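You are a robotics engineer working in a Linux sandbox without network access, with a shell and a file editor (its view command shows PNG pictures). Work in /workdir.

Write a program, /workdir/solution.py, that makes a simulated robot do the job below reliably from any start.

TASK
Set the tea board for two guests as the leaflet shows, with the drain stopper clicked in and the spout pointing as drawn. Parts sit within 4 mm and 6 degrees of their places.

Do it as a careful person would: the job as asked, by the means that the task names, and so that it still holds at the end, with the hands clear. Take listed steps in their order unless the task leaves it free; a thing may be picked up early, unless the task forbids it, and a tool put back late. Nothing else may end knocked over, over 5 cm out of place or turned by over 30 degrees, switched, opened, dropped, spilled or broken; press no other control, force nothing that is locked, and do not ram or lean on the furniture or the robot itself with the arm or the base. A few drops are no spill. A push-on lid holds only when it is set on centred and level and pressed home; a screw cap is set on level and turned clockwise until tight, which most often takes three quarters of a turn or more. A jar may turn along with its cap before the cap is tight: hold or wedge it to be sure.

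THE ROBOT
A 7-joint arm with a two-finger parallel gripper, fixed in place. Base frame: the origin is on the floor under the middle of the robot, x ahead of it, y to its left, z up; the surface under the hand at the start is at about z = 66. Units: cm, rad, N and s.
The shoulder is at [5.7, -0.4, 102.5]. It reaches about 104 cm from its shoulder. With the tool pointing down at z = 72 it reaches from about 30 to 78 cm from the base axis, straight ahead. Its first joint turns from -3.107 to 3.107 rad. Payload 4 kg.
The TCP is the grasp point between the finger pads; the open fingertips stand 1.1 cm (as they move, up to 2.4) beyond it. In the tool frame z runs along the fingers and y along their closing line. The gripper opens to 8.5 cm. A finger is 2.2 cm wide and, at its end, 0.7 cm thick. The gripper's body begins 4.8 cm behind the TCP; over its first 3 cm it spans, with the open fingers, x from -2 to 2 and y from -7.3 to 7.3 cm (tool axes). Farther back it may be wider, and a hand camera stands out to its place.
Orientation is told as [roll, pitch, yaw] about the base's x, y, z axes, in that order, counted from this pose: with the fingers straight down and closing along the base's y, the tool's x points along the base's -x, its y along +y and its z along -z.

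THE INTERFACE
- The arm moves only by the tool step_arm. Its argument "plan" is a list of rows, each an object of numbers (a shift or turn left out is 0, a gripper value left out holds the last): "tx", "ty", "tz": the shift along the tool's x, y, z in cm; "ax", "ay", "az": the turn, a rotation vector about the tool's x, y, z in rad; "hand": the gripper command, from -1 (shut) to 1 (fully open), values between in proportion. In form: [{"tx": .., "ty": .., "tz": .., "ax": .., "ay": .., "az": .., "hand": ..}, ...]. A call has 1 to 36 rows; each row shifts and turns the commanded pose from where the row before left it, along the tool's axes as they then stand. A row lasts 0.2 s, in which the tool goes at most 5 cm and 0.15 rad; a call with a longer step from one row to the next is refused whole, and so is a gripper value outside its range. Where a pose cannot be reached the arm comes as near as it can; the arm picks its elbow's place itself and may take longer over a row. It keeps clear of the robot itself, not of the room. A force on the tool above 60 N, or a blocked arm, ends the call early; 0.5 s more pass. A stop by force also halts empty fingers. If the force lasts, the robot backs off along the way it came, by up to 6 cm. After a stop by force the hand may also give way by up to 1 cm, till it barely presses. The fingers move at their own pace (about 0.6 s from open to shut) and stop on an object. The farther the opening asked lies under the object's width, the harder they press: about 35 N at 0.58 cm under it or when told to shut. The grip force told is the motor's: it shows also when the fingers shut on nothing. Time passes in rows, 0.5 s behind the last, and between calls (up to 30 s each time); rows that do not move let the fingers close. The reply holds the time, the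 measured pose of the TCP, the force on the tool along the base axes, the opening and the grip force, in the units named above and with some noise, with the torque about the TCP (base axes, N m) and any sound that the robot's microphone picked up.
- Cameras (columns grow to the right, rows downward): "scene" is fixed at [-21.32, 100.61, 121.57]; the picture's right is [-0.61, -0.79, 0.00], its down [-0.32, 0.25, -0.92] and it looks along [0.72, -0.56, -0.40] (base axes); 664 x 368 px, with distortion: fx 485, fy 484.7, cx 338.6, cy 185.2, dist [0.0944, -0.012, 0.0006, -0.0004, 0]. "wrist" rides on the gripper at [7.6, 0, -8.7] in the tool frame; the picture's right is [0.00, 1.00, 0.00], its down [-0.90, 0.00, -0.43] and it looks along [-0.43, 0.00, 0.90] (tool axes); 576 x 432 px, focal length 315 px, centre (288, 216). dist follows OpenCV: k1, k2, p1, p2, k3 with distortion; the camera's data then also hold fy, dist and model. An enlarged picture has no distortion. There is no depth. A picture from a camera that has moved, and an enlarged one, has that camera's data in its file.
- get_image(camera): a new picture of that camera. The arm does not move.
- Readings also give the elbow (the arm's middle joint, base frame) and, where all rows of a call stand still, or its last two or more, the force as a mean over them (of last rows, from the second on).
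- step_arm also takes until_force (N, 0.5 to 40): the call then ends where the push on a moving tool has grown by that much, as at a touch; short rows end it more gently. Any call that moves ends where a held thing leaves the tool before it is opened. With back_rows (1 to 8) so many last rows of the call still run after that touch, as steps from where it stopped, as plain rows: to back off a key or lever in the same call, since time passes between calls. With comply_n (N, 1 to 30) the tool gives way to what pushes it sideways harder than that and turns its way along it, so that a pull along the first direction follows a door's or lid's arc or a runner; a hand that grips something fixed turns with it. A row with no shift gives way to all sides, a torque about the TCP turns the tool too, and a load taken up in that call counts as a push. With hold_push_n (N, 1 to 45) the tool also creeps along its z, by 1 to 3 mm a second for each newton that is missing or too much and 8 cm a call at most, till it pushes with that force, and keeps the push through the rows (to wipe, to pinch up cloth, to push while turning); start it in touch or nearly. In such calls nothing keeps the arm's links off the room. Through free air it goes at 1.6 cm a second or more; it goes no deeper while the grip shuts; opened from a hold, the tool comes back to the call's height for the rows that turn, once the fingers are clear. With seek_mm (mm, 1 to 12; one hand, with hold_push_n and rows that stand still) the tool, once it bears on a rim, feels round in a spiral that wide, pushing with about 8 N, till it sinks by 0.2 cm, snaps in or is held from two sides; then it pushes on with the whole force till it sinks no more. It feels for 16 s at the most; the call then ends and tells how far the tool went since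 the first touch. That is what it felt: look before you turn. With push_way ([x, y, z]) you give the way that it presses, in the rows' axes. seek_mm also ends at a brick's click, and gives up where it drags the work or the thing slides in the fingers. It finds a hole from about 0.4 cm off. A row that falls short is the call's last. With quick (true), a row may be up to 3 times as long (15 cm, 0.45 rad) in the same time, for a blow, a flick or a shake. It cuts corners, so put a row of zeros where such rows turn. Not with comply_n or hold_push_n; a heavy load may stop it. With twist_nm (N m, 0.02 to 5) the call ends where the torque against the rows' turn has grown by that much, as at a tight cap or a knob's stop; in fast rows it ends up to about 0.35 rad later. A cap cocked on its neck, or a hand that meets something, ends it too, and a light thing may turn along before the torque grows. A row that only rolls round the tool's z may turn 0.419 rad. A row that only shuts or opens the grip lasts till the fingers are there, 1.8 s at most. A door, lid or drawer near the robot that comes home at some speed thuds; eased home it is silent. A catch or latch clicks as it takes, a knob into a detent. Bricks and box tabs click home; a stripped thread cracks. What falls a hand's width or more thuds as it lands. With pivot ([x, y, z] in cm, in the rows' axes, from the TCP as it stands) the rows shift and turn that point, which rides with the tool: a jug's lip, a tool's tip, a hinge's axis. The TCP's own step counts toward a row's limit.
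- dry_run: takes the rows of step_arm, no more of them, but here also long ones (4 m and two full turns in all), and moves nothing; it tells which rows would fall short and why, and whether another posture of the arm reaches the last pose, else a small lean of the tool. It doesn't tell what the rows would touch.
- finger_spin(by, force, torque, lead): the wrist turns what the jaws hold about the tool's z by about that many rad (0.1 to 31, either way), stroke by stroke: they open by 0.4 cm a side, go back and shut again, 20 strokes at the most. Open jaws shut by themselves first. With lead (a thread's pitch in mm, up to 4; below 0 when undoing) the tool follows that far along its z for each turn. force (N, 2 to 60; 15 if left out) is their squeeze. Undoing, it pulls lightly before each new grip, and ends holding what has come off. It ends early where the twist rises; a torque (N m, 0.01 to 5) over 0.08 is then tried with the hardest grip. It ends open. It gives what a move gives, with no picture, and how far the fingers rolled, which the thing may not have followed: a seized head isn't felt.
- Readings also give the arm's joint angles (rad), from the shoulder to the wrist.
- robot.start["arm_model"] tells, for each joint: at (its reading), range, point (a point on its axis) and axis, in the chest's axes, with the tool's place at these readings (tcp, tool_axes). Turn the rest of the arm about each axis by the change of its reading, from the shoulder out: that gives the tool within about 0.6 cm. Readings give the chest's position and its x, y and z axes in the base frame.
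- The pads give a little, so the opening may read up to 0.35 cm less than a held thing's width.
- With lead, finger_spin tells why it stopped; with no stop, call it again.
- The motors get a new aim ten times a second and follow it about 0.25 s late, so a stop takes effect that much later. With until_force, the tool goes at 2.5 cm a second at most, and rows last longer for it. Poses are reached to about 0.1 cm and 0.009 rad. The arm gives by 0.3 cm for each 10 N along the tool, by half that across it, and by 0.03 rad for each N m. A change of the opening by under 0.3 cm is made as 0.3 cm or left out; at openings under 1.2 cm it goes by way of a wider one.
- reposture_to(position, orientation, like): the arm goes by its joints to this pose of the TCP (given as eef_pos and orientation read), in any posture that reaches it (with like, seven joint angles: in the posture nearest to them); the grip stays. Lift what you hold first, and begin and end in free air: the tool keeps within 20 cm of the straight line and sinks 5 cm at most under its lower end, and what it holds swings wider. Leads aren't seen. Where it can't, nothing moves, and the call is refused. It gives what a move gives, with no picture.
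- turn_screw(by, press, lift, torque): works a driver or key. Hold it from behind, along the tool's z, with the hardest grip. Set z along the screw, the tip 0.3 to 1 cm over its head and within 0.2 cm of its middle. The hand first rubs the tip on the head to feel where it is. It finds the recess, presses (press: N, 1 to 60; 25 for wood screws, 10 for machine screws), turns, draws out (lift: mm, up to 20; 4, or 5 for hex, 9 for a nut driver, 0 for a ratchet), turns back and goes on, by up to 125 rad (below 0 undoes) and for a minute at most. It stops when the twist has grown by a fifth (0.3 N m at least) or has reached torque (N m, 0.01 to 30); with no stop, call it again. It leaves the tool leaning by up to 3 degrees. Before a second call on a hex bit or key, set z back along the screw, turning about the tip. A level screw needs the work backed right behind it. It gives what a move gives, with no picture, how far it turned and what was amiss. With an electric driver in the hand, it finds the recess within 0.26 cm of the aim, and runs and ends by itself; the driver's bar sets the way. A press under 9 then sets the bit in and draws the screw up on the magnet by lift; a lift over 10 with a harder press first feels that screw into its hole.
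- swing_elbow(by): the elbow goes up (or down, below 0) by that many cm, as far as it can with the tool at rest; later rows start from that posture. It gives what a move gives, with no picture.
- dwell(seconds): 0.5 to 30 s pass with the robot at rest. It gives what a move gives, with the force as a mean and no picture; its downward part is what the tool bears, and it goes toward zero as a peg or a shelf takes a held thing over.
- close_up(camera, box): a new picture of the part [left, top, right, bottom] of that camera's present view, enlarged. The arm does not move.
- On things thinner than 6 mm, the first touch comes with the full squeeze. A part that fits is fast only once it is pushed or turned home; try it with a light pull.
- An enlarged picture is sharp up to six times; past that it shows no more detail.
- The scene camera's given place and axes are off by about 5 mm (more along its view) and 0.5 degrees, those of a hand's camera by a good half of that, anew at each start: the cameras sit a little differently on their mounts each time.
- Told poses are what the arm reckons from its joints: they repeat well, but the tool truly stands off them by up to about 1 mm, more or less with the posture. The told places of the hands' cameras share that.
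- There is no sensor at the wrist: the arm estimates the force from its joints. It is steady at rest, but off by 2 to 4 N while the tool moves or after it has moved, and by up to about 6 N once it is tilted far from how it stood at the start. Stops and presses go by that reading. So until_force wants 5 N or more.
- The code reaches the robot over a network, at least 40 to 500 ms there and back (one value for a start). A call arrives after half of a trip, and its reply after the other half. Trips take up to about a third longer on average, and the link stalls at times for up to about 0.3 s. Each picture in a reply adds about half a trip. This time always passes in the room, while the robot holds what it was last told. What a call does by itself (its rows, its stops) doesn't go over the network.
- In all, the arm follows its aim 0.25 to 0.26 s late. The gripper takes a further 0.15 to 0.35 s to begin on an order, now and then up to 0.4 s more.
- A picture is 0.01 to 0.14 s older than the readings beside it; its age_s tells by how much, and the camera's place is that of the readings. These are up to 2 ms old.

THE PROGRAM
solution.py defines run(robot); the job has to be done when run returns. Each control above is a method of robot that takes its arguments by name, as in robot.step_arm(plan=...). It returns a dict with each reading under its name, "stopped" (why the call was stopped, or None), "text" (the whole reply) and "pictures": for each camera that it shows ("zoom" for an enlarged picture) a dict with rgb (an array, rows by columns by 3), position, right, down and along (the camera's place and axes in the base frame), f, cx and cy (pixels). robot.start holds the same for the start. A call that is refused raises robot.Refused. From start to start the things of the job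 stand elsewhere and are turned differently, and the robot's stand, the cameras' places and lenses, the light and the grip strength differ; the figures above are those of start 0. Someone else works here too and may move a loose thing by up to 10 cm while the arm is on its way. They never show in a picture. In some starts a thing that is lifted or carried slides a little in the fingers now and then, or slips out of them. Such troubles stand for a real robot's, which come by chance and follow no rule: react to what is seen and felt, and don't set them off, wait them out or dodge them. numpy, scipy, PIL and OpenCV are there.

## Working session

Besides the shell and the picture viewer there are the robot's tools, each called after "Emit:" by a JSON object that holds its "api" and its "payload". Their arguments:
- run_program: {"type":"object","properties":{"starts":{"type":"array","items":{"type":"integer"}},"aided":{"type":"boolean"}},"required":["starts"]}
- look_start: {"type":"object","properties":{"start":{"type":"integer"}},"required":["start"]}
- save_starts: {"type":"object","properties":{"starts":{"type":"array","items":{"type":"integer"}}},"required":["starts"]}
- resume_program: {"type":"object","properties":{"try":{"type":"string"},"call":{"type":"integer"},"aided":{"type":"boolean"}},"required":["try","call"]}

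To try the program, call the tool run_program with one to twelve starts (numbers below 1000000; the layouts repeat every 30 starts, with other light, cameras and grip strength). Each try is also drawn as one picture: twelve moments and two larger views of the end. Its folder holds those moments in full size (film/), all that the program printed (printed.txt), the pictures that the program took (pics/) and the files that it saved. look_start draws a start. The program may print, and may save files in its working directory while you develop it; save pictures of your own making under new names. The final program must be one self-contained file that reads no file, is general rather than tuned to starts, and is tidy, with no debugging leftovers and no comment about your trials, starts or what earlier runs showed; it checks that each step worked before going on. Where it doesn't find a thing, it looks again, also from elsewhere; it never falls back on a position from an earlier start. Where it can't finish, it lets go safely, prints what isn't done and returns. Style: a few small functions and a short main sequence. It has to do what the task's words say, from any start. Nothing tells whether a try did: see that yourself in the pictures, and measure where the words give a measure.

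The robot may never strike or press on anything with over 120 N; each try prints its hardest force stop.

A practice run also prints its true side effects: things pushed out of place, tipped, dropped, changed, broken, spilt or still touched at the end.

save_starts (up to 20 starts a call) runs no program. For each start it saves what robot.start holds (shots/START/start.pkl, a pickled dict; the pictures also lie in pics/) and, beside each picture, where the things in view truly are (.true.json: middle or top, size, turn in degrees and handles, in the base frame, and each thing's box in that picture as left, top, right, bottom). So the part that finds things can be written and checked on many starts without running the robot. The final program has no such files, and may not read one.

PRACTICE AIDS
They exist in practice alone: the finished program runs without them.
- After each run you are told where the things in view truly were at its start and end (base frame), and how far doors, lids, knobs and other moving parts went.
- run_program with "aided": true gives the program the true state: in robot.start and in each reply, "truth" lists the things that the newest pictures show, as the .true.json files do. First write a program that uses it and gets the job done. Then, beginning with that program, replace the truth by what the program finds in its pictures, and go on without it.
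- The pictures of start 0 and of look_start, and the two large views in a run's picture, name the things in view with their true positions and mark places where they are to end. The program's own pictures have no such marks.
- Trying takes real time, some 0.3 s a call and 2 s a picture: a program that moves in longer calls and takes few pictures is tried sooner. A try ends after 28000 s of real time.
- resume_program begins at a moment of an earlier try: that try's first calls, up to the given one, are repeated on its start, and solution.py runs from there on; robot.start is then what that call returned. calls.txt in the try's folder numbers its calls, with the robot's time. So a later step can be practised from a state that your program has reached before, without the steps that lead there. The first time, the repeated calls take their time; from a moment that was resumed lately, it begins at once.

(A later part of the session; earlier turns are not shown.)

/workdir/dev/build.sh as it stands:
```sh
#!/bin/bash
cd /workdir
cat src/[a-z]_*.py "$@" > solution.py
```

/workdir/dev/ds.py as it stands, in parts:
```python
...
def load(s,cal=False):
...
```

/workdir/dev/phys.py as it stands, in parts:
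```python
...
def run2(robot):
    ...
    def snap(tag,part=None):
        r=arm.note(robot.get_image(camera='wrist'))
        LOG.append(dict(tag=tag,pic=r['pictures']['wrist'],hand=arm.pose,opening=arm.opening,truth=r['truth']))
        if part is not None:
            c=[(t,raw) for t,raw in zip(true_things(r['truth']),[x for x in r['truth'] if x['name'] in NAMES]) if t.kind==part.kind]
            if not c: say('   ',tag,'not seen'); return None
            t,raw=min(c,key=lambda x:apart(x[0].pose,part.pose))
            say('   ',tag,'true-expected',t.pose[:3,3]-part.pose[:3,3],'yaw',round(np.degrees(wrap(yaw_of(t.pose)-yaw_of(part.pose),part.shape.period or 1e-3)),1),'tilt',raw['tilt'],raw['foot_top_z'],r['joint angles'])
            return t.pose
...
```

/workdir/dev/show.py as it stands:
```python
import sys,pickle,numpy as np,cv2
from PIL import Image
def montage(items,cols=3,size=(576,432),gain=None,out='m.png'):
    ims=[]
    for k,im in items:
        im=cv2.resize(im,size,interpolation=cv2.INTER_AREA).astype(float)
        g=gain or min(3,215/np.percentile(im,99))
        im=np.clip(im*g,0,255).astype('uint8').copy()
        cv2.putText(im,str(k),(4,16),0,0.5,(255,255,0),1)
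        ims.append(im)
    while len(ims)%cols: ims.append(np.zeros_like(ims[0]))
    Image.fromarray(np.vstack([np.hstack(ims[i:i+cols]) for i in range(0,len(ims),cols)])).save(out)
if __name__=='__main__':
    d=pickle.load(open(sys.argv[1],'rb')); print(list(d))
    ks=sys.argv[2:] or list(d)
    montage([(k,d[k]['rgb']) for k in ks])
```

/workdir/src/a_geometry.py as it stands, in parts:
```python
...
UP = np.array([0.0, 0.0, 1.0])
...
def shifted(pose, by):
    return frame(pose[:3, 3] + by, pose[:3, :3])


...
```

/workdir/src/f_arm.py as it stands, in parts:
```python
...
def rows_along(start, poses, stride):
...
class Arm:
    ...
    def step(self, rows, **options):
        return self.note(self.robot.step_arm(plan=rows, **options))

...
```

Emit:
{"api": "run_program", "payload": {"starts": [1,2,3,6], "aided": true}}

```text
start 1: the program crashed; ended at 12 s after 3 calls; force stops 0; side effects: none; picture: runs/010_start1/film.png
truly, at the start (base frame, cm): draining tea board middle [55.5, 37.0, 68.7], turned -90.0 degrees; bamboo grate middle [52.3, 69.7, 67.4], turned 49.0 degrees; twin coaster middle [60.6, 10.3, 66.6], turned -90.0 degrees; tall aroma cup middle [38.9, 50.7, 68.6], turned -78.0 degrees; wide tasting cup middle [38.6, 33.8, 67.5], turned -89.0 degrees; bamboo grate middle [76.4, -8.0, 67.4], turned -92.0 degrees; twin coaster middle [74.5, 18.3, 66.6], turned -94.0 degrees; tall aroma cup middle [38.5, 43.8, 68.6], turned -79.0 degrees; wide tasting cup middle [39.6, 24.2, 67.5], turned -5.0 degrees; clay teapot middle [51.5, 12.1, 68.5], turned -90.0 degrees; clay teapot lid middle [44.1, 9.0, 67.4], turned -90.0 degrees; sharing pitcher middle [60.9, 0.3, 69.3], turned -93.0 degrees; leaf sieve middle [48.6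, -2.2, 67.3], turned 56.0 degrees; clay tortoise middle [58.2, -10.1, 67.3], turned 0.0 degrees; drain stopper middle [39.5, 16.9, 66.9], turned 88.0 degrees
truly, at the end (base frame, cm): draining tea board middle [55.5, 37.0, 68.7], turned -90.0 degrees; bamboo grate middle [52.3, 69.7, 67.4], turned 49.0 degrees; twin coaster middle [60.6, 10.3, 66.6], turned -90.0 degrees; tall aroma cup middle [38.9, 50.7, 68.6], turned -78.0 degrees; wide tasting cup middle [38.6, 33.8, 67.5], turned -89.0 degrees; bamboo grate middle [76.4, -8.0, 67.4], turned -92.0 degrees; twin coaster middle [74.5, 18.3, 66.6], turned -94.0 degrees; tall aroma cup middle [38.5, 43.8, 68.6], turned -79.0 degrees; wide tasting cup middle [39.6, 24.2, 67.5], turned -5.0 degrees; clay teapot middle [51.5, 12.1, 68.5], turned -90.0 degrees; clay teapot lid middle [44.1, 9.0, 67.4], turned -90.0 degrees; sharing pitcher middle [60.9, 0.3, 69.3], turned -93.0 degrees; leaf sieve middle [48.6, -2.2, 67.3], turned 56.0 degrees; clay tortoise middle [58.2, -10.1, 67.3], turned 0.0 degrees; drain stopper middle [39.5, 16.9, 66.9], turned 88.0 degrees; leaflet middle [85.6, 48.5, 79.3], turned -81.0 degrees
Traceback (most recent call last):
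  File "solution.py", line 728, in run
    try: run2(robot)
         ~~~~^^^^^^^
  File "solution.py", line 756, in run2
    travel(frame(b.pose[:3,3]+[5*(np.cos(az)-np.cos(h)),5*(np.sin(az)-np.sin(h)),38.7]-R@CAMERA_PLACE,R)); snap('cal')
                                                                                                           ~~~~^^^^^^^
  File "solution.py", line 737, in snap
    r=arm.note(robot.get_image(camera='wrist'))
  File "solution.py", line 750, in note
    def note(r): last[0]=r; return old(r)
                                   ~~~^^^
  File "solution.py", line 617, in note
    axes = Rotation.from_euler("xyz", reply["orientation"]).as_matrix() @ FINGERS_DOWN
                                      ~~~~~^^^^^^^^^^^^^^^
KeyError: 'orientation'

start 2: the program crashed; ended at 12 s after 3 calls; force stops 0; side effects: none; picture: runs/010_start2/film.png
truly, at the start (base frame, cm): draining tea board middle [55.5, 32.0, 68.7], turned -90.0 degrees; bamboo grate middle [54.5, 61.3, 67.4], turned -53.0 degrees; twin coaster middle [59.8, 8.3, 66.6], turned -93.0 degrees; tall aroma cup middle [40.7, 21.4, 68.6], turned -55.0 degrees; wide tasting cup middle [39.6, 28.5, 67.5], turned 160.0 degrees; bamboo grate middle [74.6, -14.8, 67.4], turned -94.0 degrees; twin coaster middle [73.9, 6.7, 66.6], turned -178.0 degrees; tall aroma cup middle [39.3, 37.5, 68.6], turned 78.0 degrees; wide tasting cup middle [38.9, 13.7, 67.5], turned 132.0 degrees; clay teapot middle [50.9, 8.3, 68.5], turned -82.0 degrees; clay teapot lid middle [42.1, 4.1, 67.4], turned -123.0 degrees; sharing pitcher middle [55.2, -3.8, 69.3], turned -84.0 degrees; leaf sieve middle [45.7, -4.7, 67.3], turned -165.0 degrees; clay tortoise middle [54.2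, -13.5, 67.3], turned -92.0 degrees; drain stopper middle [62.1, -0.2, 66.9], turned 84.0 degrees
truly, at the end (base frame, cm): draining tea board middle [55.5, 32.0, 68.7], turned -90.0 degrees; bamboo grate middle [54.5, 61.3, 67.4], turned -53.0 degrees; twin coaster middle [59.8, 8.3, 66.6], turned -93.0 degrees; tall aroma cup middle [40.7, 21.4, 68.6], turned -55.0 degrees; wide tasting cup middle [39.6, 28.5, 67.5], turned 160.0 degrees; bamboo grate middle [74.6, -14.8, 67.4], turned -94.0 degrees; twin coaster middle [73.9, 6.7, 66.6], turned -178.0 degrees; tall aroma cup middle [39.3, 37.5, 68.6], turned 78.0 degrees; wide tasting cup middle [38.9, 13.7, 67.5], turned 132.0 degrees; clay teapot middle [50.9, 8.3, 68.5], turned -82.0 degrees; clay teapot lid middle [42.1, 4.1, 67.4], turned -123.0 degrees; sharing pitcher middle [55.2, -3.8, 69.3], turned -84.0 degrees; leaf sieve middle [45.7, -4.7, 67.3], turned -165.0 degrees; clay tortoise middle [54.2, -13.5, 67.3], turned -92.0 degrees; drain stopper middle [62.1, -0.2, 66.9], turned 84.0 degrees; leaflet middle [87.4, 41.8, 79.3], turned -82.0 degrees
Traceback (most recent call last):
  File "solution.py", line 728, in run
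    try: run2(robot)
         ~~~~^^^^^^^
  File "solution.py", line 756, in run2
    travel(frame(b.pose[:3,3]+[5*(np.cos(az)-np.cos(h)),5*(np.sin(az)-np.sin(h)),38.7]-R@CAMERA_PLACE,R)); snap('cal')
                                                                                                           ~~~~^^^^^^^
  File "solution.py", line 737, in snap
    r=arm.note(robot.get_image(camera='wrist'))
  File "solution.py", line 750, in note
    def note(r): last[0]=r; return old(r)
                                   ~~~^^^
  File "solution.py", line 617, in note
    axes = Rotation.from_euler("xyz", reply["orientation"]).as_matrix() @ FINGERS_DOWN
                                      ~~~~~^^^^^^^^^^^^^^^
KeyError: 'orientation'

start 3: the program crashed; ended at 11 s after 3 calls; force stops 0; side effects: none; picture: runs/010_start3/film.png
truly, at the start (base frame, cm): draining tea board middle [55.5, 37.0, 68.7], turned -90.0 degrees; bamboo grate middle [52.5, 68.9, 67.4], turned -100.0 degrees; twin coaster middle [61.1, 13.7, 66.6], turned -87.0 degrees; tall aroma cup middle [38.9, 52.9, 68.6], turned -117.0 degrees; wide tasting cup middle [39.2, 35.4, 67.5], turned -3.0 degrees; bamboo grate middle [74.0, -8.5, 67.4], turned -90.0 degrees; twin coaster middle [73.4, 14.1, 66.6], turned -9.0 degrees; tall aroma cup middle [37.6, 42.6, 68.6], turned -53.0 degrees; wide tasting cup middle [39.9, 24.4, 67.5], turned -101.0 degrees; clay teapot middle [52.3, 11.6, 68.5], turned -89.0 degrees; clay teapot lid middle [67.9, 3.3, 67.4], turned -143.0 degrees; sharing pitcher middle [59.3, -0.4, 69.3], turned -87.0 degrees; leaf sieve middle [48.4, 0.6, 67.3], turned 22.0 degrees; clay tortoise middle [75.6, 2.4, 67.3], turned -81.0 degrees; drain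 stopper middle [42.3, 16.5, 66.9], turned -149.0 degrees
truly, at the end (base frame, cm): draining tea board middle [55.5, 37.0, 68.7], turned -90.0 degrees; bamboo grate middle [52.5, 68.9, 67.4], turned -100.0 degrees; twin coaster middle [61.1, 13.7, 66.6], turned -87.0 degrees; tall aroma cup middle [38.9, 52.9, 68.6], turned -117.0 degrees; wide tasting cup middle [39.2, 35.4, 67.5], turned -3.0 degrees; bamboo grate middle [74.0, -8.5, 67.4], turned -90.0 degrees; twin coaster middle [73.4, 14.1, 66.6], turned -9.0 degrees; tall aroma cup middle [37.6, 42.6, 68.6], turned -53.0 degrees; wide tasting cup middle [39.9, 24.4, 67.5], turned -101.0 degrees; clay teapot middle [52.3, 11.6, 68.5], turned -89.0 degrees; clay teapot lid middle [67.9, 3.3, 67.4], turned -143.0 degrees; sharing pitcher middle [59.3, -0.4, 69.3], turned -87.0 degrees; leaf sieve middle [48.4, 0.6, 67.3], turned 22.0 degrees; clay tortoise middle [75.6, 2.4, 67.3], turned -81.0 degrees; drain stopper middle [42.3, 16.5, 66.9], turned -149.0 degrees; leaflet middle [86.2, 45.0, 79.3], turned -83.0 degrees
Traceback (most recent call last):
  File "solution.py", line 728, in run
    try: run2(robot)
         ~~~~^^^^^^^
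  File "solution.py", line 756, in run2
    travel(frame(b.pose[:3,3]+[5*(np.cos(az)-np.cos(h)),5*(np.sin(az)-np.sin(h)),38.7]-R@CAMERA_PLACE,R)); snap('cal')
                                                                                                           ~~~~^^^^^^^
  File "solution.py", line 737, in snap
    r=arm.note(robot.get_image(camera='wrist'))
  File "solution.py", line 750, in note
    def note(r): last[0]=r; return old(r)
                                   ~~~^^^
  File "solution.py", line 617, in note
    axes = Rotation.from_euler("xyz", reply["orientation"]).as_matrix() @ FINGERS_DOWN
                                      ~~~~~^^^^^^^^^^^^^^^
KeyError: 'orientation'

start 6: the program crashed; ended at 10 s after 3 calls; force stops 0; side effects: none; picture: runs/010_start6/film.png
truly, at the start (base frame, cm): draining tea board middle [60.5, 42.0, 68.7], turned -90.0 degrees; bamboo grate middle [59.7, 76.5, 67.4], turned 119.0 degrees; twin coaster middle [63.7, 16.6, 66.6], turned -92.0 degrees; tall aroma cup middle [43.6, 58.2, 68.6], turned -148.0 degrees; wide tasting cup middle [41.7, 39.3, 67.5], turned 137.0 degrees; bamboo grate middle [80.6, 1.4, 67.5], turned 1.0 degrees; twin coaster middle [81.4, 20.5, 66.6], turned 163.0 degrees; tall aroma cup middle [44.2, 46.8, 68.6], turned -116.0 degrees; wide tasting cup middle [42.4, 29.1, 67.5], turned -71.0 degrees; clay teapot middle [54.6, 18.0, 68.5], turned -87.0 degrees; clay teapot lid middle [47.1, 21.2, 67.4], turned -79.0 degrees; sharing pitcher middle [67.8, -4.1, 69.3], turned -169.0 degrees; leaf sieve middle [61.5, 5.0, 67.3], turned 57.0 degrees; clay tortoise middle [59.4, -4.2, 67.3], turned -37.0 degrees; drain stopper middle [47.8, 6.3, 66.9], turned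 -62.0 degrees
truly, at the end (base frame, cm): draining tea board middle [60.5, 42.0, 68.7], turned -90.0 degrees; bamboo grate middle [59.7, 76.5, 67.4], turned 119.0 degrees; twin coaster middle [63.7, 16.6, 66.6], turned -92.0 degrees; tall aroma cup middle [43.6, 58.2, 68.6], turned -148.0 degrees; wide tasting cup middle [41.7, 39.3, 67.5], turned 137.0 degrees; bamboo grate middle [80.6, 1.4, 67.5], turned 1.0 degrees; twin coaster middle [81.4, 20.5, 66.6], turned 163.0 degrees; tall aroma cup middle [44.2, 46.8, 68.6], turned -116.0 degrees; wide tasting cup middle [42.4, 29.1, 67.5], turned -71.0 degrees; clay teapot middle [54.6, 18.0, 68.5], turned -87.0 degrees; clay teapot lid middle [47.1, 21.2, 67.4], turned -79.0 degrees; sharing pitcher middle [67.8, -4.1, 69.3], turned -169.0 degrees; leaf sieve middle [61.5, 5.0, 67.3], turned 57.0 degrees; clay tortoise middle [59.4, -4.2, 67.3], turned -37.0 degrees; drain stopper middle [47.8, 6.3, 66.9], turned -62.0 degrees; leaflet middle [88.9, 51.7, 79.3], turned -86.0 degrees
Traceback (most recent call last):
  File "solution.py", line 728, in run
    try: run2(robot)
         ~~~~^^^^^^^
  File "solution.py", line 756, in run2
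    travel(frame(b.pose[:3,3]+[5*(np.cos(az)-np.cos(h)),5*(np.sin(az)-np.sin(h)),38.7]-R@CAMERA_PLACE,R)); snap('cal')
                                                                                                           ~~~~^^^^^^^
  File "solution.py", line 737, in snap
    r=arm.note(robot.get_image(camera='wrist'))
  File "solution.py", line 750, in note
    def note(r): last[0]=r; return old(r)
                                   ~~~^^^
  File "solution.py", line 617, in note
    axes = Rotation.from_euler("xyz", reply["orientation"]).as_matrix() @ FINGERS_DOWN
                                      ~~~~~^^^^^^^^^^^^^^^
KeyError: 'orientation'
```

```bash
cd /workdir && sed -i "s/r=arm.note(robot.get_image(camera='wrist'))/r=robot.get_image(camera='wrist')/; s/r\['joint angles'\])/last[0]['joint angles'])/" dev/phys.py && dev/build.sh dev/phys.py
```

```text
(no output)
```

Emit:
{"api": "run_program", "payload": {"starts": [1], "aided": true}}

```text
start 1: the program ran to its end; ended at 444 s after 274 calls; force stops 0; side effects: none; picture: runs/011_start1/film.png
truly, at the start (base frame, cm): draining tea board middle [55.5, 37.0, 68.7], turned -90.0 degrees; bamboo grate middle [52.3, 69.7, 67.4], turned 49.0 degrees; twin coaster middle [60.6, 10.3, 66.6], turned -90.0 degrees; tall aroma cup middle [38.9, 50.7, 68.6], turned -78.0 degrees; wide tasting cup middle [38.6, 33.8, 67.5], turned -89.0 degrees; bamboo grate middle [76.4, -8.0, 67.4], turned -92.0 degrees; twin coaster middle [74.5, 18.3, 66.6], turned -94.0 degrees; tall aroma cup middle [38.5, 43.8, 68.6], turned -79.0 degrees; wide tasting cup middle [39.6, 24.2, 67.5], turned -5.0 degrees; clay teapot middle [51.5, 12.1, 68.5], turned -90.0 degrees; clay teapot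 lid middle [44.1, 9.0, 67.4], turned -90.0 degrees; sharing pitcher middle [60.9, 0.3, 69.3], turned -93.0 degrees; leaf sieve middle [48.6, -2.2, 67.3], turned 56.0 degrees; clay tortoise middle [58.2, -10.1, 67.3], turned 0.0 degrees; drain stopper middle [39.5, 16.9, 66.9], turned 88.0 degrees
truly, at the end (base frame, cm): draining tea board middle [55.4, 36.9, 68.7], turned -90.0 degrees; bamboo grate middle [55.3, 29.6, 71.9], turned 90.0 degrees; twin coaster middle [49.9, 44.3, 72.6], turned -90.0 degrees; tall aroma cup middle [49.9, 32.4, 75.0], turned -71.0 degrees; wide tasting cup middle [49.8, 41.5, 74.3], turned -92.0 degrees; bamboo grate middle [55.6, 44.4, 72.7], turned -88.0 degrees; twin coaster middle [49.9, 29.8, 72.1], turned -90.0 degrees; tall aroma cup middle [49.7, 47.0, 75.6], turned -62.0 degrees; wide tasting cup middle [49.9, 27.0, 73.9], turned -1.0 degrees; clay teapot middle [60.6, 44.5, 75.1], turned -90.0 degrees; clay teapot lid middle [60.5, 44.4, 78.3], turned -180.0 degrees; sharing pitcher middle [61.0, 33.1, 74.8], turned -59.0 degrees; leaf sieve middle [61.1, 33.0, 77.8], turned 60.0 degrees; clay tortoise middle [60.4, 25.7, 72.7], turned -89.0 degrees; leaflet middle [85.6, 48.5, 79.3], turned -81.0 degrees
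```

```bash
cd /workdir; cut -c1-190 runs/011_start1/dev.txt | sed 's/ \[[-0-9., ]*\]$//' | head -150
```

```text
stopper tilt -0.15 t 19.3
    before stopper true-expected [0. 0. 0.] yaw 0.0 tilt 0 [66.0, 67.9]
    at grasp True [0.06 0.03 0.02] [1.2, -0.2, 0.1] None
    width 2.36 39.5
    lifted True 2.36 None
    lifted stopper true-expected [ 0.07 -0.    0.02] yaw -0.0 tilt 0 [70.1, 72.0]
    hover stopper true-expected [-0.01 -0.02 -0.06] yaw 0.0 tilt 0 [71.0, 72.9]
    touch [-0.01 -0.    0.07] [-0.2  1.3 -1.2] [-0.1, 1.2, 1.0] stopped in row 13: the force on the tool changed by as much as was asked; the commanded pose now lies on the row's line, as fa
clock: 59.2
eef_pos:
orientation:
force:
mean force:
ft_torque:
gripper_width: 2.36
finger_force: 38.4
joint angles:
elbow:
joints allow a turn about the tool's z of:
the tool went since the first touch:
chest position:
chest axes: [[1.0, 0.0, 0.0], [0.0, 1.0, -0.0001], [0.0, 0.0001, 1.0]]
    pushed
    still [-0.22 -0.19  0.1 ]
    open [-0.23 -0.17  0.11] [0.8, 0.7, -1.0] 3.4
    after stopper true-expected [-0.2 -0.2  0.1] yaw 0.0 tilt 0 [68.2, 70.1]
grate tilt 0.15 t 66.8
    before grate true-expected [0. 0. 0.] yaw 0.0 tilt 0 [66.0, 68.8]
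    at grasp True [-0.02  0.02 -0.01] [0.9, 2.8, -0.9] None
    width 1.37 38.9
    lifted True 1.37 None
    lifted grate true-expected [-0.03  0.01 -0.07] yaw 0.0 tilt 0 [70.0, 72.8]
    hover grate true-expected [ 0.04 -0.03 -0.16] yaw 0.0 tilt 0 [73.5, 76.5]
    touch [ 0.1  -0.04  0.49] [ 0.2  0.8 -2.8] [-0.2, 0.9, -0.4] stopped in row 11: the force on the tool changed by as much as was asked; the commanded pose now lies on the row's line, as f
    still [ 0.09 -0.    0.58]
    open [0.06 0.01 0.46] [-0.5, 0.9, -1.1] 2.39
    after grate true-expected [ 0.1  0.1 -0.1] yaw 2.0 tilt 4 [70.5, 74.9]
grate tilt 0.45 t 98.4
    before grate true-expected [0. 0. 0.] yaw 0.0 tilt 0 [66.0, 68.8]
    at grasp True [ 0.01  0.04 -0.04] [0.3, 1.0, 0.4] None
    width 1.37 38.8
    lifted True 1.37 None
    lifted grate true-expected [-0.04 -0.01 -0.12] yaw -0.1 tilt 1 [69.8, 72.9]
    hover grate true-expected [-0.09  0.01 -0.13] yaw -0.7 tilt 0 [73.7, 76.5]
    touch [-0.13  0.04  0.49] [ 0.6  1.6 -0.9] [-0.8, 1.1, 1.5] stopped in row 9: the force on the tool changed by as much as was asked; the commanded pose now lies on the row's line, as far
    still [-0.14  0.06  0.52]
    open [0.01 0.03 0.53] [1.0, 3.9, 0.0] 2.39
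    after grate true-expected [-0.1  0.  -0.1] yaw -1.0 tilt 5 [70.5, 74.6]
teapot tilt 0.15 t 126.3
    before teapot true-expected [0. 0. 0.] yaw 0.0 tilt 0 [66.0, 71.0]
    at grasp True [-0.07 -0.02  0.03] [0.4, 1.4, -1.2] None
    width 5.99 38.9
    lifted True 5.99 None
    lifted teapot true-expected [-0.1  -0.02 -0.01] yaw -0.0 tilt 0 [70.0, 75.0]
    hover teapot true-expected [-0.15 -0.02 -0.08] yaw -0.0 tilt 0 [74.4, 79.4]
    touch [0.05 0.07 1.12] [-0.6  0.2  0.2] [0.3, -0.1, 0.6] stopped in row 8: the force on the tool changed by as much as was asked; the commanded pose now lies on the row's line, as far al
    still [-0.01  0.04  1.12]
    open [-0.13 -0.07  0.9 ] [1.1, 1.1, -2.0] 7.0
    after teapot true-expected [-0.1  -0.08  0.7 ] yaw 0.0 tilt 4 [72.2, 77.9]
tortoise tilt 0.0 t 153.9
    before tortoise true-expected [0. 0. 0.] yaw 0.0 tilt 0 [66.0, 68.5]
    at grasp True [0.   0.02 0.01] [0.3, -0.2, 0.6] None
    width 3.44 38.8
    lifted True 3.44 None
    lifted tortoise true-expected [ 0.08  0.01 -0.08] yaw -0.0 tilt 0 [69.8, 72.4]
    hover tortoise true-expected [-0.08 -0.1   0.01] yaw -0.0 tilt 0 [74.4, 76.9]
    touch [-0.04 -0.    0.5 ] [ 1.   0.3 -1.2] [-0.4, 0.0, -0.8] stopped in row 11: the force on the tool changed by as much as was asked; the commanded pose now lies on the row's line, as f
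    still [-0.03  0.01  0.5 ]
    open [-0.03  0.01  0.5 ] [-0.3, 0.2, -0.9] 4.45
    after tortoise true-expected [0.05 0.   0.1 ] yaw 0.0 tilt 5 [71.6, 74.5]
pitcher tilt 0.0 t 183.9
    before pitcher true-expected [0. 0. 0.] yaw 0.0 tilt 0 [66.0, 72.6]
    at grasp True [-0.09  0.04  0.01] [1.2, 0.4, 0.9] None
    width 5.56 38.7
    lifted True 5.56 None
    lifted pitcher true-expected [ 0.07  0.02 -0.04] yaw -0.0 tilt 0 [70.0, 76.6]
    hover pitcher true-expected [ 0.02  0.08 -0.05] yaw -0.0 tilt 0 [74.3, 81.0]
    touch [-0.01  0.12 -0.03] [ 0.8  0.7 -1.9] [1.4, -0.1, -0.3] stopped in row 13: the force on the tool changed by as much as was asked; the commanded pose now lies on the row's line, as f
    still [-0.    0.11 -0.03]
    open [-0.01  0.12 -0.03] [1.6, -0.2, -0.6] 6.55
    after pitcher true-expected [0.  0.1 0. ] yaw 0.0 tilt 0 [71.5, 78.1]
lid tilt -0.15 t 214.0
    before lid true-expected [0. 0. 0.] yaw 0.0 tilt 0 [66.0, 68.9]
    at grasp True [ 0.02 -0.03  0.01] [0.8, 0.2, -0.4] None
    width 1.28 39.0
    lifted True 1.28 None
    lifted lid true-expected [ 0.06  0.01 -0.01] yaw 0.0 tilt 0 [70.0, 72.9]
    hover lid true-expected [ 0.02 -0.13 -0.13] yaw 0.0 tilt 0 [78.8, 81.8]
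    touch [-0.    0.03  0.68] [ 1.4  2.2 -1.6] [-0.5, 0.4, 0.5] stopped in row 9: the force on the tool changed by as much as was asked; the commanded pose now lies on the row's line, as far
    still [0.03 0.03 0.69]
    open [-0.05 -0.03  0.64] [1.2, 0.7, -0.2] 2.32
    after lid true-expected [-0.2 -0.1  0.7] yaw -0.0 tilt 4 [76.7, 80.0]
sieve tilt -0.15 t 243.3
    before sieve true-expected [0. 0. 0.] yaw 0.0 tilt 0 [66.0, 68.7]
    at grasp True [-0.03 -0.08 -0.  ] [0.0, 0.5, -0.1] None
    width 5.69 38.6
    lifted True 5.69 None
    lifted sieve true-expected [-0.07 -0.07 -0.02] yaw 0.0 tilt 0 [70.0, 72.7]
    hover sieve true-expected [-0.04 -0.17 -0.01] yaw 0.0 tilt 0 [79.6, 82.3]
    touch [ 0.1  -0.03 -0.1 ] [ 0.5  1.5 -0.7] [-0.6, 0.9, -1.1] stopped in row 15: the force on the tool changed by as much as was asked; the commanded pose now lies on the row's line, as f
    still [ 0.11 -0.03 -0.1 ]
    open [ 0.11 -0.03 -0.09] [-0.4, 0.8, -1.3] 6.61
    after sieve true-expected [ 0.1  0.  -0.1] yaw 0.0 tilt 0 [76.5, 79.2]
coaster tilt 0.0 t 274.4
    before coaster true-expected [0. 0. 0.] yaw 0.0 tilt 0 [66.0, 67.3]
    at grasp True [-0.05 -0.05  0.04] [0.6, 2.2, -0.6] None
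    width 5.4 38.4
    lifted True 5.4 None
    lifted coaster true-expected [-0.12 -0.06 -0.03] yaw 0.0 tilt 0 [70.0, 71.3]
    hover coaster true-expected [-0.05 -0.12 -0.02] yaw 0.1 tilt 0 [74.5, 75.8]
    touch [0.08 0.04 0.84] [ 0.1  0.1 -0.8] [-0.2, 0.2, 0.6] stopped in row 8: the force on the tool changed by as much as was asked; the commanded pose now lies on the row's line, as far al
    still [-0.   -0.03  0.86]
    open [-0.   -0.05  0.77] [-0.1, 0.5, -0.5] 6.41
    after coaster true-expected [0.  0.  0.1] yaw 0.0 tilt 4 [71.6, 73.7]
coaster tilt 0.15 t 304.4
    before coaster true-expected [0. 0. 0.] yaw 0.0 tilt 0 [66.0, 67.3]
    at grasp True [-0.04 -0.05  0.02] [1.0, 1.0, 0.1] None
    width 5.4 38.1
    lifted True 5.4 None
    lifted coaster true-expected [-0.04 -0.01 -0.06] yaw 0.0 tilt 0 [70.0, 71.3]
    hover coaster true-expected [-0.06 -0.    0.01] yaw -0.1 tilt 0 [74.5, 75.8]
    touch [-0.02  0.03 -0.01] [ 0.9  0.4 -1.4] [0.3, 0.1, -0.5] stopped in row 14: the force on the tool changed by as much as was asked; the commanded pose now lies on the row's line, as fa
    still [-0.02  0.04 -0.01]
    open [-0.01  0.04  0.  ] [0.6, 0.1, -0.6] 6.44
    after coaster true-expected [0.  0.1 0. ] yaw 0.0 tilt 0 [71.5, 72.8]
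wide cup tilt 0.0 t 334.5
    before wide cup true-expected [0. 0. 0.] yaw 0.0 tilt 0 [66.0, 69.1]
    at grasp True [0.   0.06 0.01] [-0.1, 0.8, -0.7] None
    width 4.97 38.7
    lifted True 4.97 None
    lifted wide cup true-expected [-0.1   0.07 -0.04] yaw -0.0 tilt 0 [69.9, 73.0]
    hover wide cup true-expected [-0.08  0.05  0.08] yaw 0.0 tilt 0 [75.5, 78.5]
    touch [-0.04 -0.05  0.44] [0.6 2.4 0.2] [-1.0, -0.4, 0.0] stopped in row 12: the force on the tool changed by as much as was asked; the commanded pose now lies on the row's line, as far 
    still [-0.01 -0.02  0.44]
    open [-0.   -0.02  0.44] [-0.7, 0.0, -1.0] 5.99
    after wide cup true-expected [-0.1 -0.1  0. ] yaw 0.0 tilt 4 [72.5, 76.1]
wide cup tilt 0.0 t 362.2
    before wide cup true-expected [0. 0. 0.] yaw 0.0 tilt 0 [66.0, 69.1]
    at grasp True [ 0.05  0.01 -0.03] [-0.2, 0.7, 0.1] None
    width 4.84 38.6
    lifted True 4.84 None
    lifted wide cup true-expected [ 0.05  0.05 -0.08] yaw -0.0 tilt 0 [69.9, 73.0]
    hover wide cup true-expected [ 0.05 -0.03  0.01] yaw -0.0 tilt 0 [75.6, 78.7]
    touch [ 0.09 -0.02 -0.07] [-0.4  0.1  0. ] [-0.5, 0.3, 0.3] stopped in row 15: the force on the tool changed by as much as was asked; the commanded pose now lies on the row's line, as fa
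    still [ 0.03 -0.04 -0.06]
    open [ 0.02 -0.04 -0.06] [0.0, 0.1, -0.3] 5.99
    after wide cup true-expected [ 0.   0.  -0.1] yaw -0.0 tilt 0 [72.4, 75.5]
tall cup tilt 0.0 t 389.0
    before tall cup true-expected [0. 0. 0.] yaw 0.0 tilt 0 [66.0, 71.2]
    at grasp True [ 0.06 -0.02  0.01] [1.6, 1.1, -0.5] None
```

View /workdir/runs/011_start1/film.png

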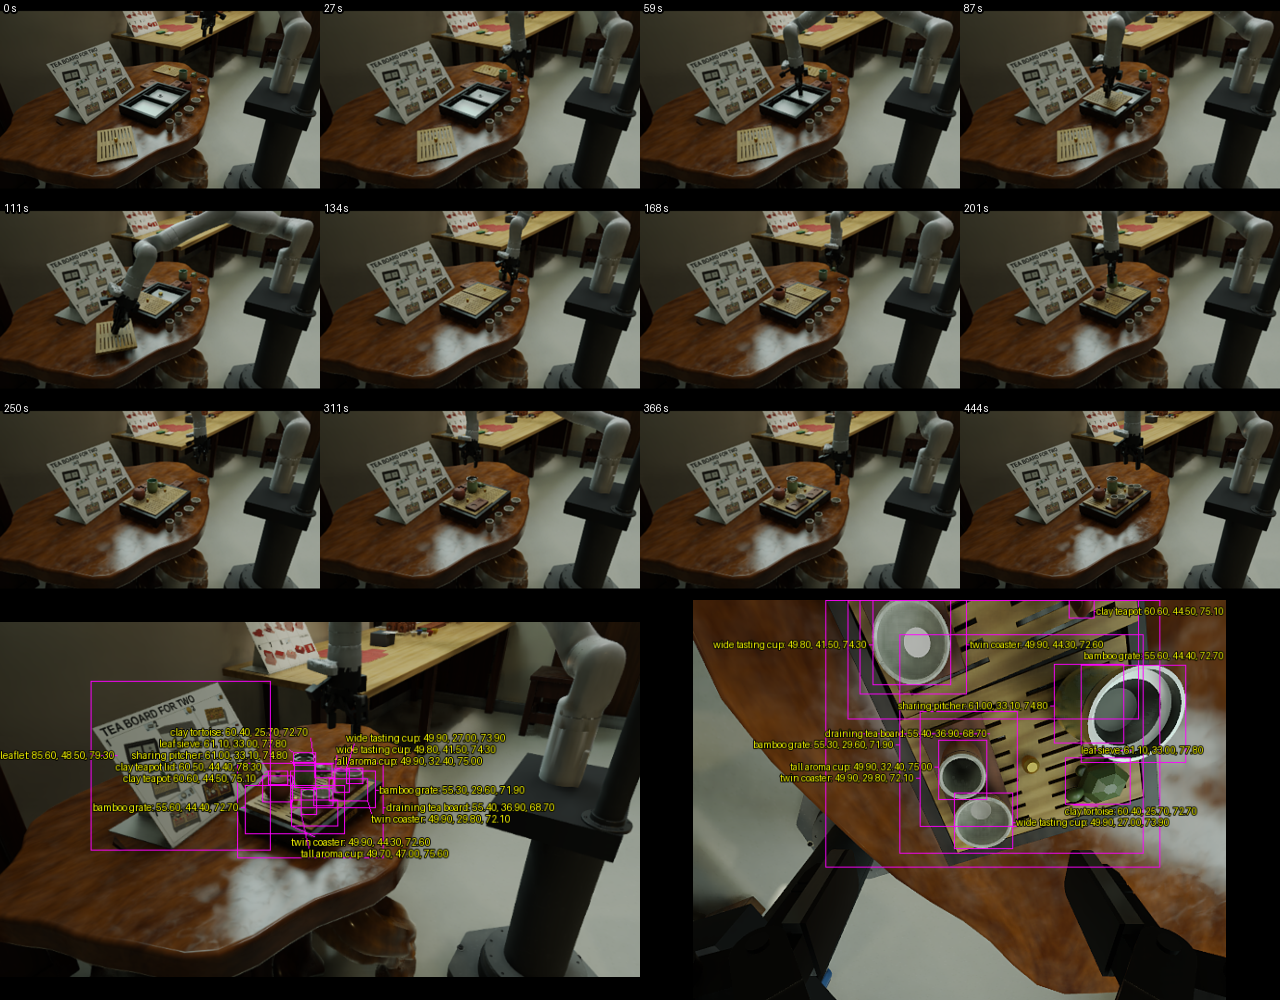

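```bash
cd /workdir && sed -n 7,28p runs/011_start1/dev.txt | cut -c1-400; tail -18 runs/011_start1/dev.txt | cut -c1-100; python - <<'E'
import sys; sys.path.insert(0,'dev')
from ds import *
L=pickle.load(open('runs/011_start1/log.pkl','rb'))
it=[(l['tag'],l['pic']['rgb']) for l in L if l['tag'].startswith('hover')]
montage([it[i] for i in (0,1,2,3,4,5,6,7,8,10,12,13)],cols=3)
E
```

```text
    hover stopper true-expected [-0.01 -0.02 -0.06] yaw 0.0 tilt 0 [71.0, 72.9] [0.557, 1.124, 0.119, 0.969, -0.108, 1.204, 0.068]
    touch [-0.01 -0.    0.07] [-0.2  1.3 -1.2] [-0.1, 1.2, 1.0] stopped in row 13: the force on the tool changed by as much as was asked; the commanded pose now lies on the row's line, as far along as the tool got
clock: 59.2
eef_pos: [58.51, 29.38, 71.59]
orientation: [-0.009, -0.126, -2.609]
force: [7.9, 7.3, 6.3]
mean force: [0.24, 0.47, 7.01]
ft_torque: [0.13, -0.23, 0.0]
gripper_width: 2.36
finger_force: 38.4
joint angles: [0.545, 1.136, 0.094, 1.04, -0.103, 1.096, 0.084]
elbow: [38.9, 19.28, 120.09]
joints allow a turn about the tool's z of: [3.491, -3.491]
the tool went since the first touch: [-0.26, -0.25, 0.01]
chest position: [-0.01, -0.0, 102.49]
chest axes: [[1.0, 0.0, 0.0], [0.0, 1.0, -0.0001], [0.0, 0.0001, 1.0]]
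    pushed [-0.22 -0.19  0.1 ]
    still [-0.22 -0.19  0.1 ] [7.8, 7.3, 6.1]
    open [-0.23 -0.17  0.11] [0.8, 0.7, -1.0] 3.4
    after stopper true-expected [-0.2 -0.2  0.1] yaw 0.0 tilt 0 [68.2, 70.1] [0.546, 1.065, 0.105, 0.827, -0.089, 1.401, 0.045]
grate tilt 0.15 t 66.8
    before grate true-expected [0. 0. 0.] yaw 0.0 tilt 0 [66.0, 68.8] [-0.138, 1.045, 0.051, 0.93, -0.138, 1.042, 0.539]
    lifted True 3.37 None
    lifted tall cup true-expected [ 0.04 -0.05  0.  ] yaw -0.0 tilt 0 [70.0, 75.2] [0.946, 0.89, 0.0
    hover tall cup true-expected [ 0.09 -0.01  0.  ] yaw 0.0 tilt 0 [75.5, 80.7] [0.796, 1.012, -0.0
    touch [0.   0.05 0.61] [0.4 1.7 1. ] [-0.8, 0.5, -0.9] stopped in row 11: the force on the tool 
    still [0.   0.06 0.61] [-0.7, 0.5, -1.0]
    open [0.   0.06 0.6 ] [-0.4, 0.7, -1.7] 4.32
    after tall cup true-expected [-0.2  0.   0.4] yaw 0.0 tilt 4 [72.9, 78.3] [0.794, 0.934, -0.063,
tall cup tilt 0.0 t 416.2
    before tall cup true-expected [0. 0. 0.] yaw 0.0 tilt 0 [66.0, 71.2] [0.977, 0.902, -0.033, 1.17
    at grasp True [-0.07 -0.01 -0.05] [0.7, 0.5, -0.4] None
    width 3.24 38.7 [0.9, 0.4, 0.0]
    lifted True 3.24 None
    lifted tall cup true-expected [ 0.04 -0.02 -0.06] yaw -0.0 tilt 1 [70.0, 75.3] [0.979, 0.998, -0
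    hover tall cup true-expected [0.02 0.06 0.02] yaw 0.0 tilt 1 [75.4, 80.6] [0.583, 0.808, -0.086,
    touch [ 0.04  0.03 -0.07] [ 0.3  0.4 -0.7] [0.2, -0.4, 0.3] stopped in row 14: the force on the 
    still [ 0.04  0.03 -0.07] [0.0, -0.4, 0.2]
    open [ 0.03  0.03 -0.08] [-0.1, -0.3, -0.1] 4.32
    after tall cup true-expected [ 0.   0.  -0.1] yaw -0.0 tilt 0 [72.4, 77.6] [0.574, 0.693, -0.103
```

View /workdir/m.png

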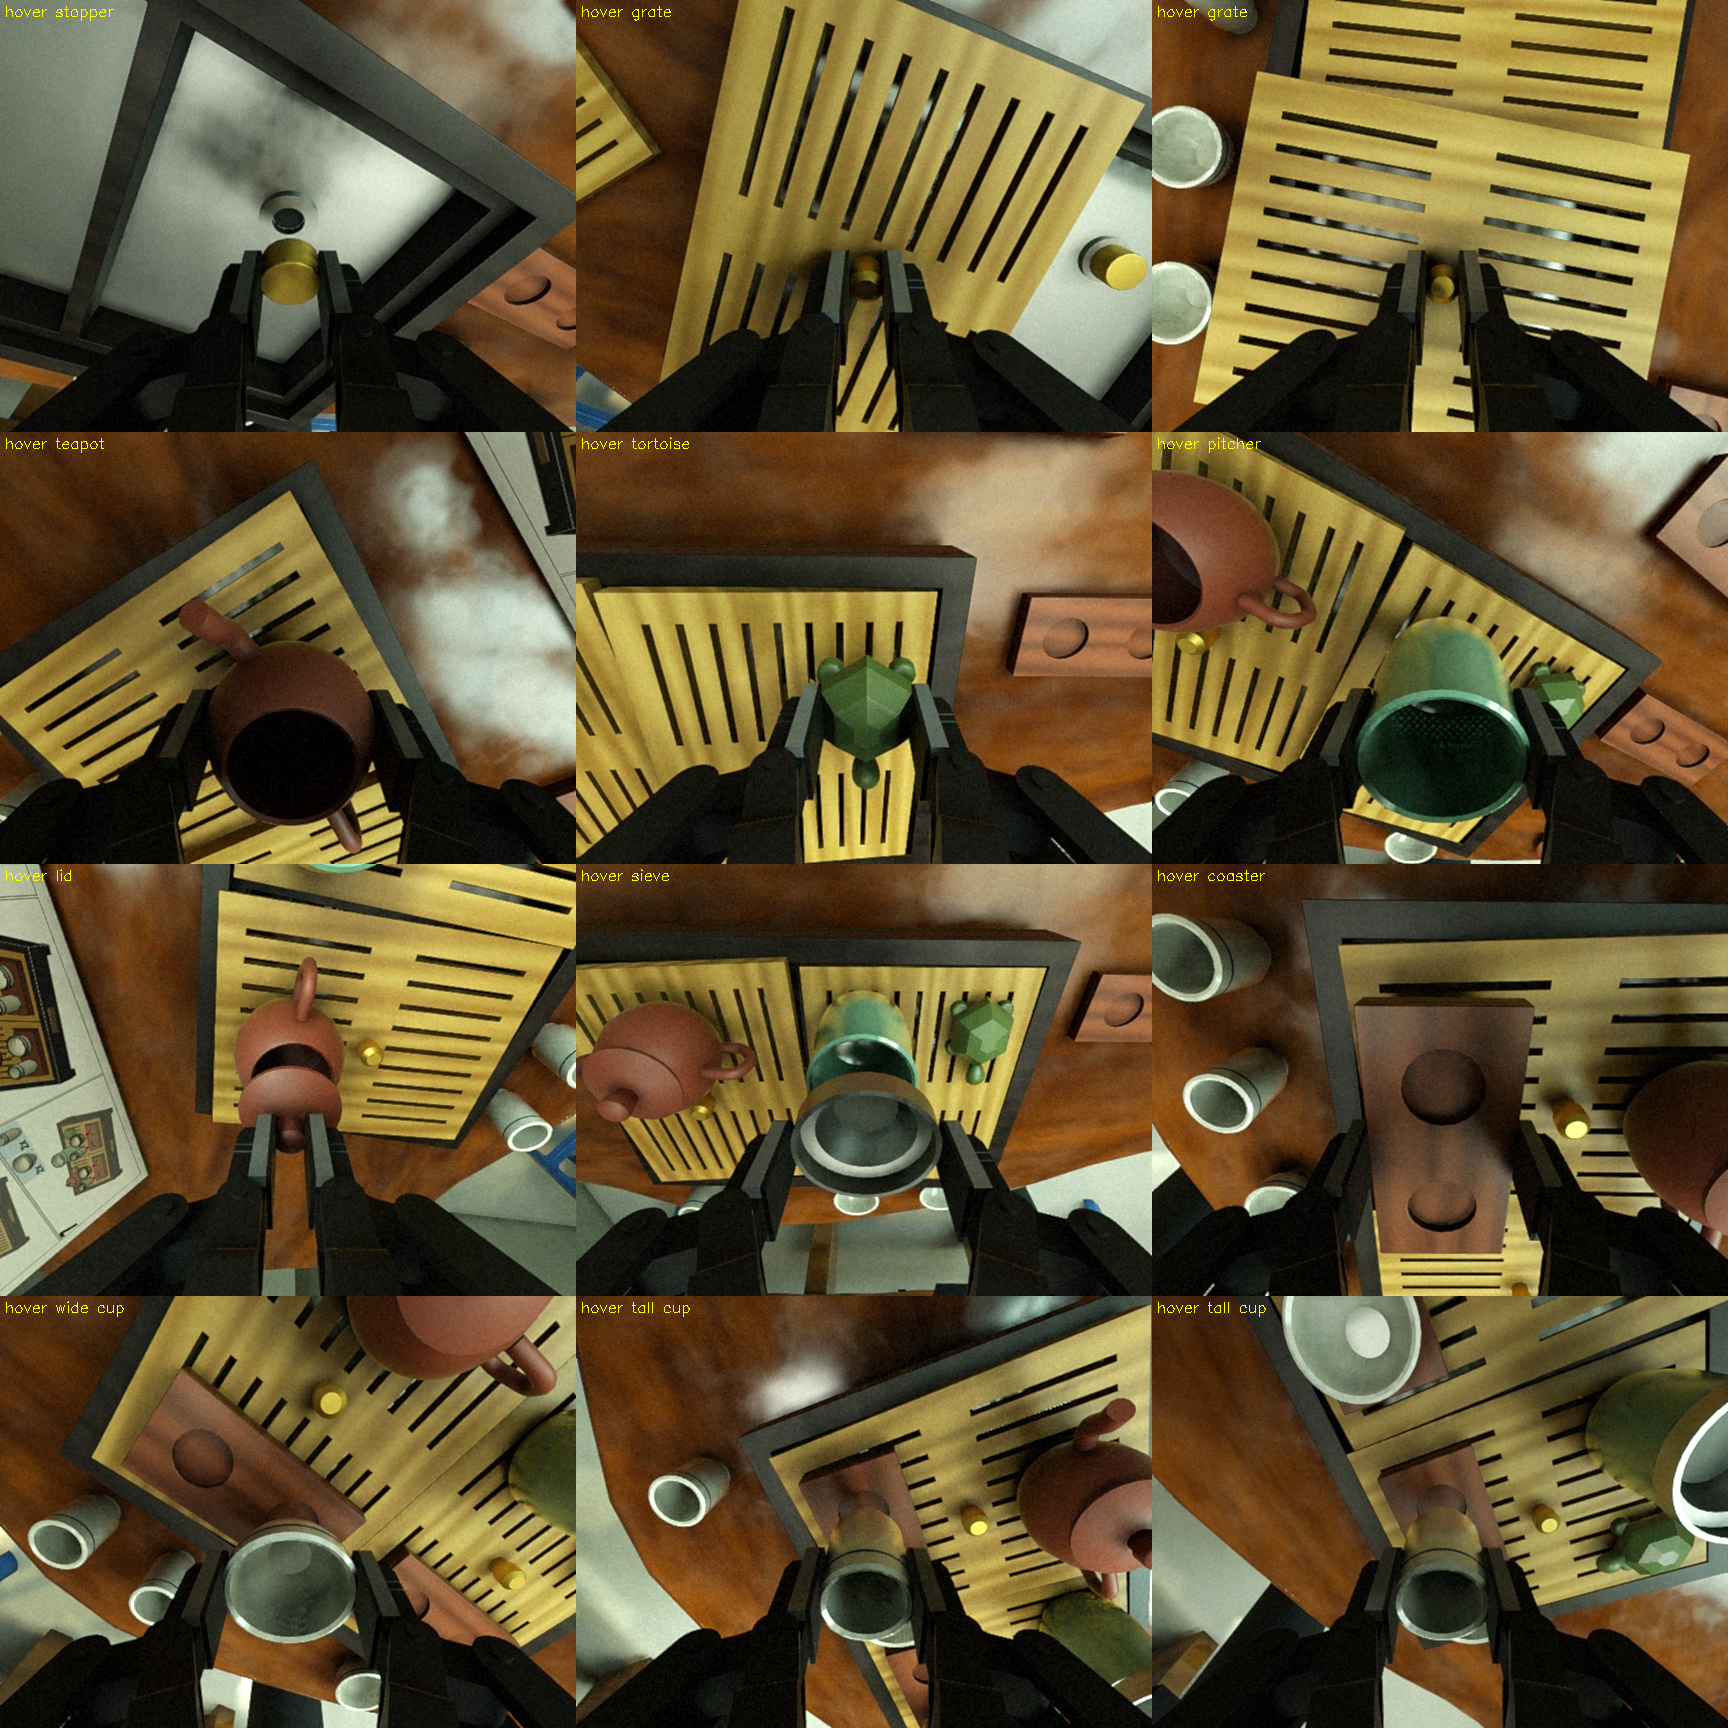

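```bash
cd /workdir && sed -n 14,26p runs/011_start1/calls.txt; cat > dev/exp1.py <<'E'
def run(robot):
    np.set_printoptions(precision=2,suppress=True)
    arm=Arm(robot); f=open('dev.txt','w')
    def show(tag,r):
        keep=[l for l in r['text'].split('\n') if not l.startswith(('chest','joint','elbow','orient','clock','gripper','finger_f'))]
        print(tag,' | '.join(keep),[k for k in r if k not in robot.start],file=f,flush=True)
    show('start',robot.start)
    def down(d,stride,**kw):
        r=arm.step(rows_along(arm.pose,[shifted(arm.pose,-UP*d)],stride),**kw); show('down %s'%d,r)
    down(2.2,0.15,until_force=6)
    way=(-UP@arm.pose[:3,:3]).tolist()
    for n in (10,18,28):
        show('push %d'%n,arm.step([{}]*12,hold_push_n=n,push_way=way))
    show('still',arm.step([{}]*3))
    down(-0.9,0.15)
    down(-0.2,0.15)
    show('still',arm.step([{}]*3))
    down(-0.2,0.15)
    show('still',arm.step([{}]*3))
    down(-0.3,0.15)
    show('still',arm.step([{}]*3))
    print(robot.get_image(camera='wrist')['truth'],file=f)
    r=robot.dry_run(plan=[{'tz':-5},{'tx':60}]); print(r,file=f)
    r=robot.dry_run(plan=[{'tz':-5},{'tx':6}]); print(r,file=f)
E
dev/build.sh dev/exp1.py
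```

```text
14 32.3 s step_arm
15 33.9 s step_arm
16 34.2 s get_image
17 36.9 s step_arm
18 37.1 s get_image
19 38.4 s step_arm
20 41.9 s step_arm
21 59.2 s step_arm
22 60.3 s step_arm
23 62.2 s step_arm
24 63.9 s step_arm
25 65.7 s step_arm
26 66.8 s step_arm
```

Emit:
{"api": "resume_program", "payload": {"try": "011_start1", "call": 19, "aided": true}}

```text
start 1: the program ran to its end; ended at 63 s after 15 calls; force stops 0; side effects: gf tray is still touched; gf plug is still touched; picture: runs/012_start1/film.png
truly, at the start (base frame, cm): draining tea board middle [55.5, 37.0, 68.7], turned -90.0 degrees; bamboo grate middle [52.3, 69.7, 67.4], turned 49.0 degrees; twin coaster middle [60.6, 10.3, 66.6], turned -90.0 degrees; tall aroma cup middle [38.9, 50.7, 68.6], turned -78.0 degrees; wide tasting cup middle [38.6, 33.8, 67.5], turned -89.0 degrees; bamboo grate middle [76.4, -8.0, 67.4], turned -92.0 degrees; twin coaster middle [74.5, 18.3, 66.6], turned -94.0 degrees; tall aroma cup middle [38.5, 43.8, 68.6], turned -79.0 degrees; wide tasting cup middle [39.6, 24.2, 67.5], turned -5.0 degrees; clay teapot middle [51.5, 12.1, 68.5], turned -90.0 degrees; clay teapot lid middle [44.1, 9.0, 67.4], turned -90.0 degrees; sharing pitcher middle [60.9, 0.3, 69.3], turned -93.0 degrees; leaf sieve middle [48.6, -2.2, 67.3], turned 56.0 degrees; clay tortoise middle [58.2, -10.1, 67.3], turned 0.0 degrees; drain stopper middle [39.5, 16.9, 66.9], turned 88.0 degrees
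truly, at the end (base frame, cm): draining tea board middle [55.5, 37.0, 68.7], turned -90.0 degrees; bamboo grate middle [52.3, 69.7, 67.4], turned 49.0 degrees; twin coaster middle [60.6, 10.3, 66.6], turned -90.0 degrees; tall aroma cup middle [38.9, 50.7, 68.6], turned -78.0 degrees; wide tasting cup middle [38.6, 33.8, 67.5], turned -89.0 degrees; bamboo grate middle [76.4, -8.0, 67.4], turned -92.0 degrees; twin coaster middle [74.5, 18.3, 66.6], turned -94.0 degrees; tall aroma cup middle [38.5, 43.8, 68.6], turned -79.0 degrees; wide tasting cup middle [39.6, 24.2, 67.5], turned -5.0 degrees; clay teapot middle [51.5, 12.1, 68.5], turned -90.0 degrees; clay teapot lid middle [44.1, 9.0, 67.4], turned -90.0 degrees; sharing pitcher middle [60.9, 0.3, 69.3], turned -93.0 degrees; leaf sieve middle [48.6, -2.2, 67.3], turned 56.0 degrees; clay tortoise middle [58.2, -10.1, 67.3], turned 0.0 degrees; drain stopper middle [58.5, 29.5, 69.1], turned 76.0 degrees; leaflet middle [85.6, 48.5, 79.3], turned -81.0 degrees
```

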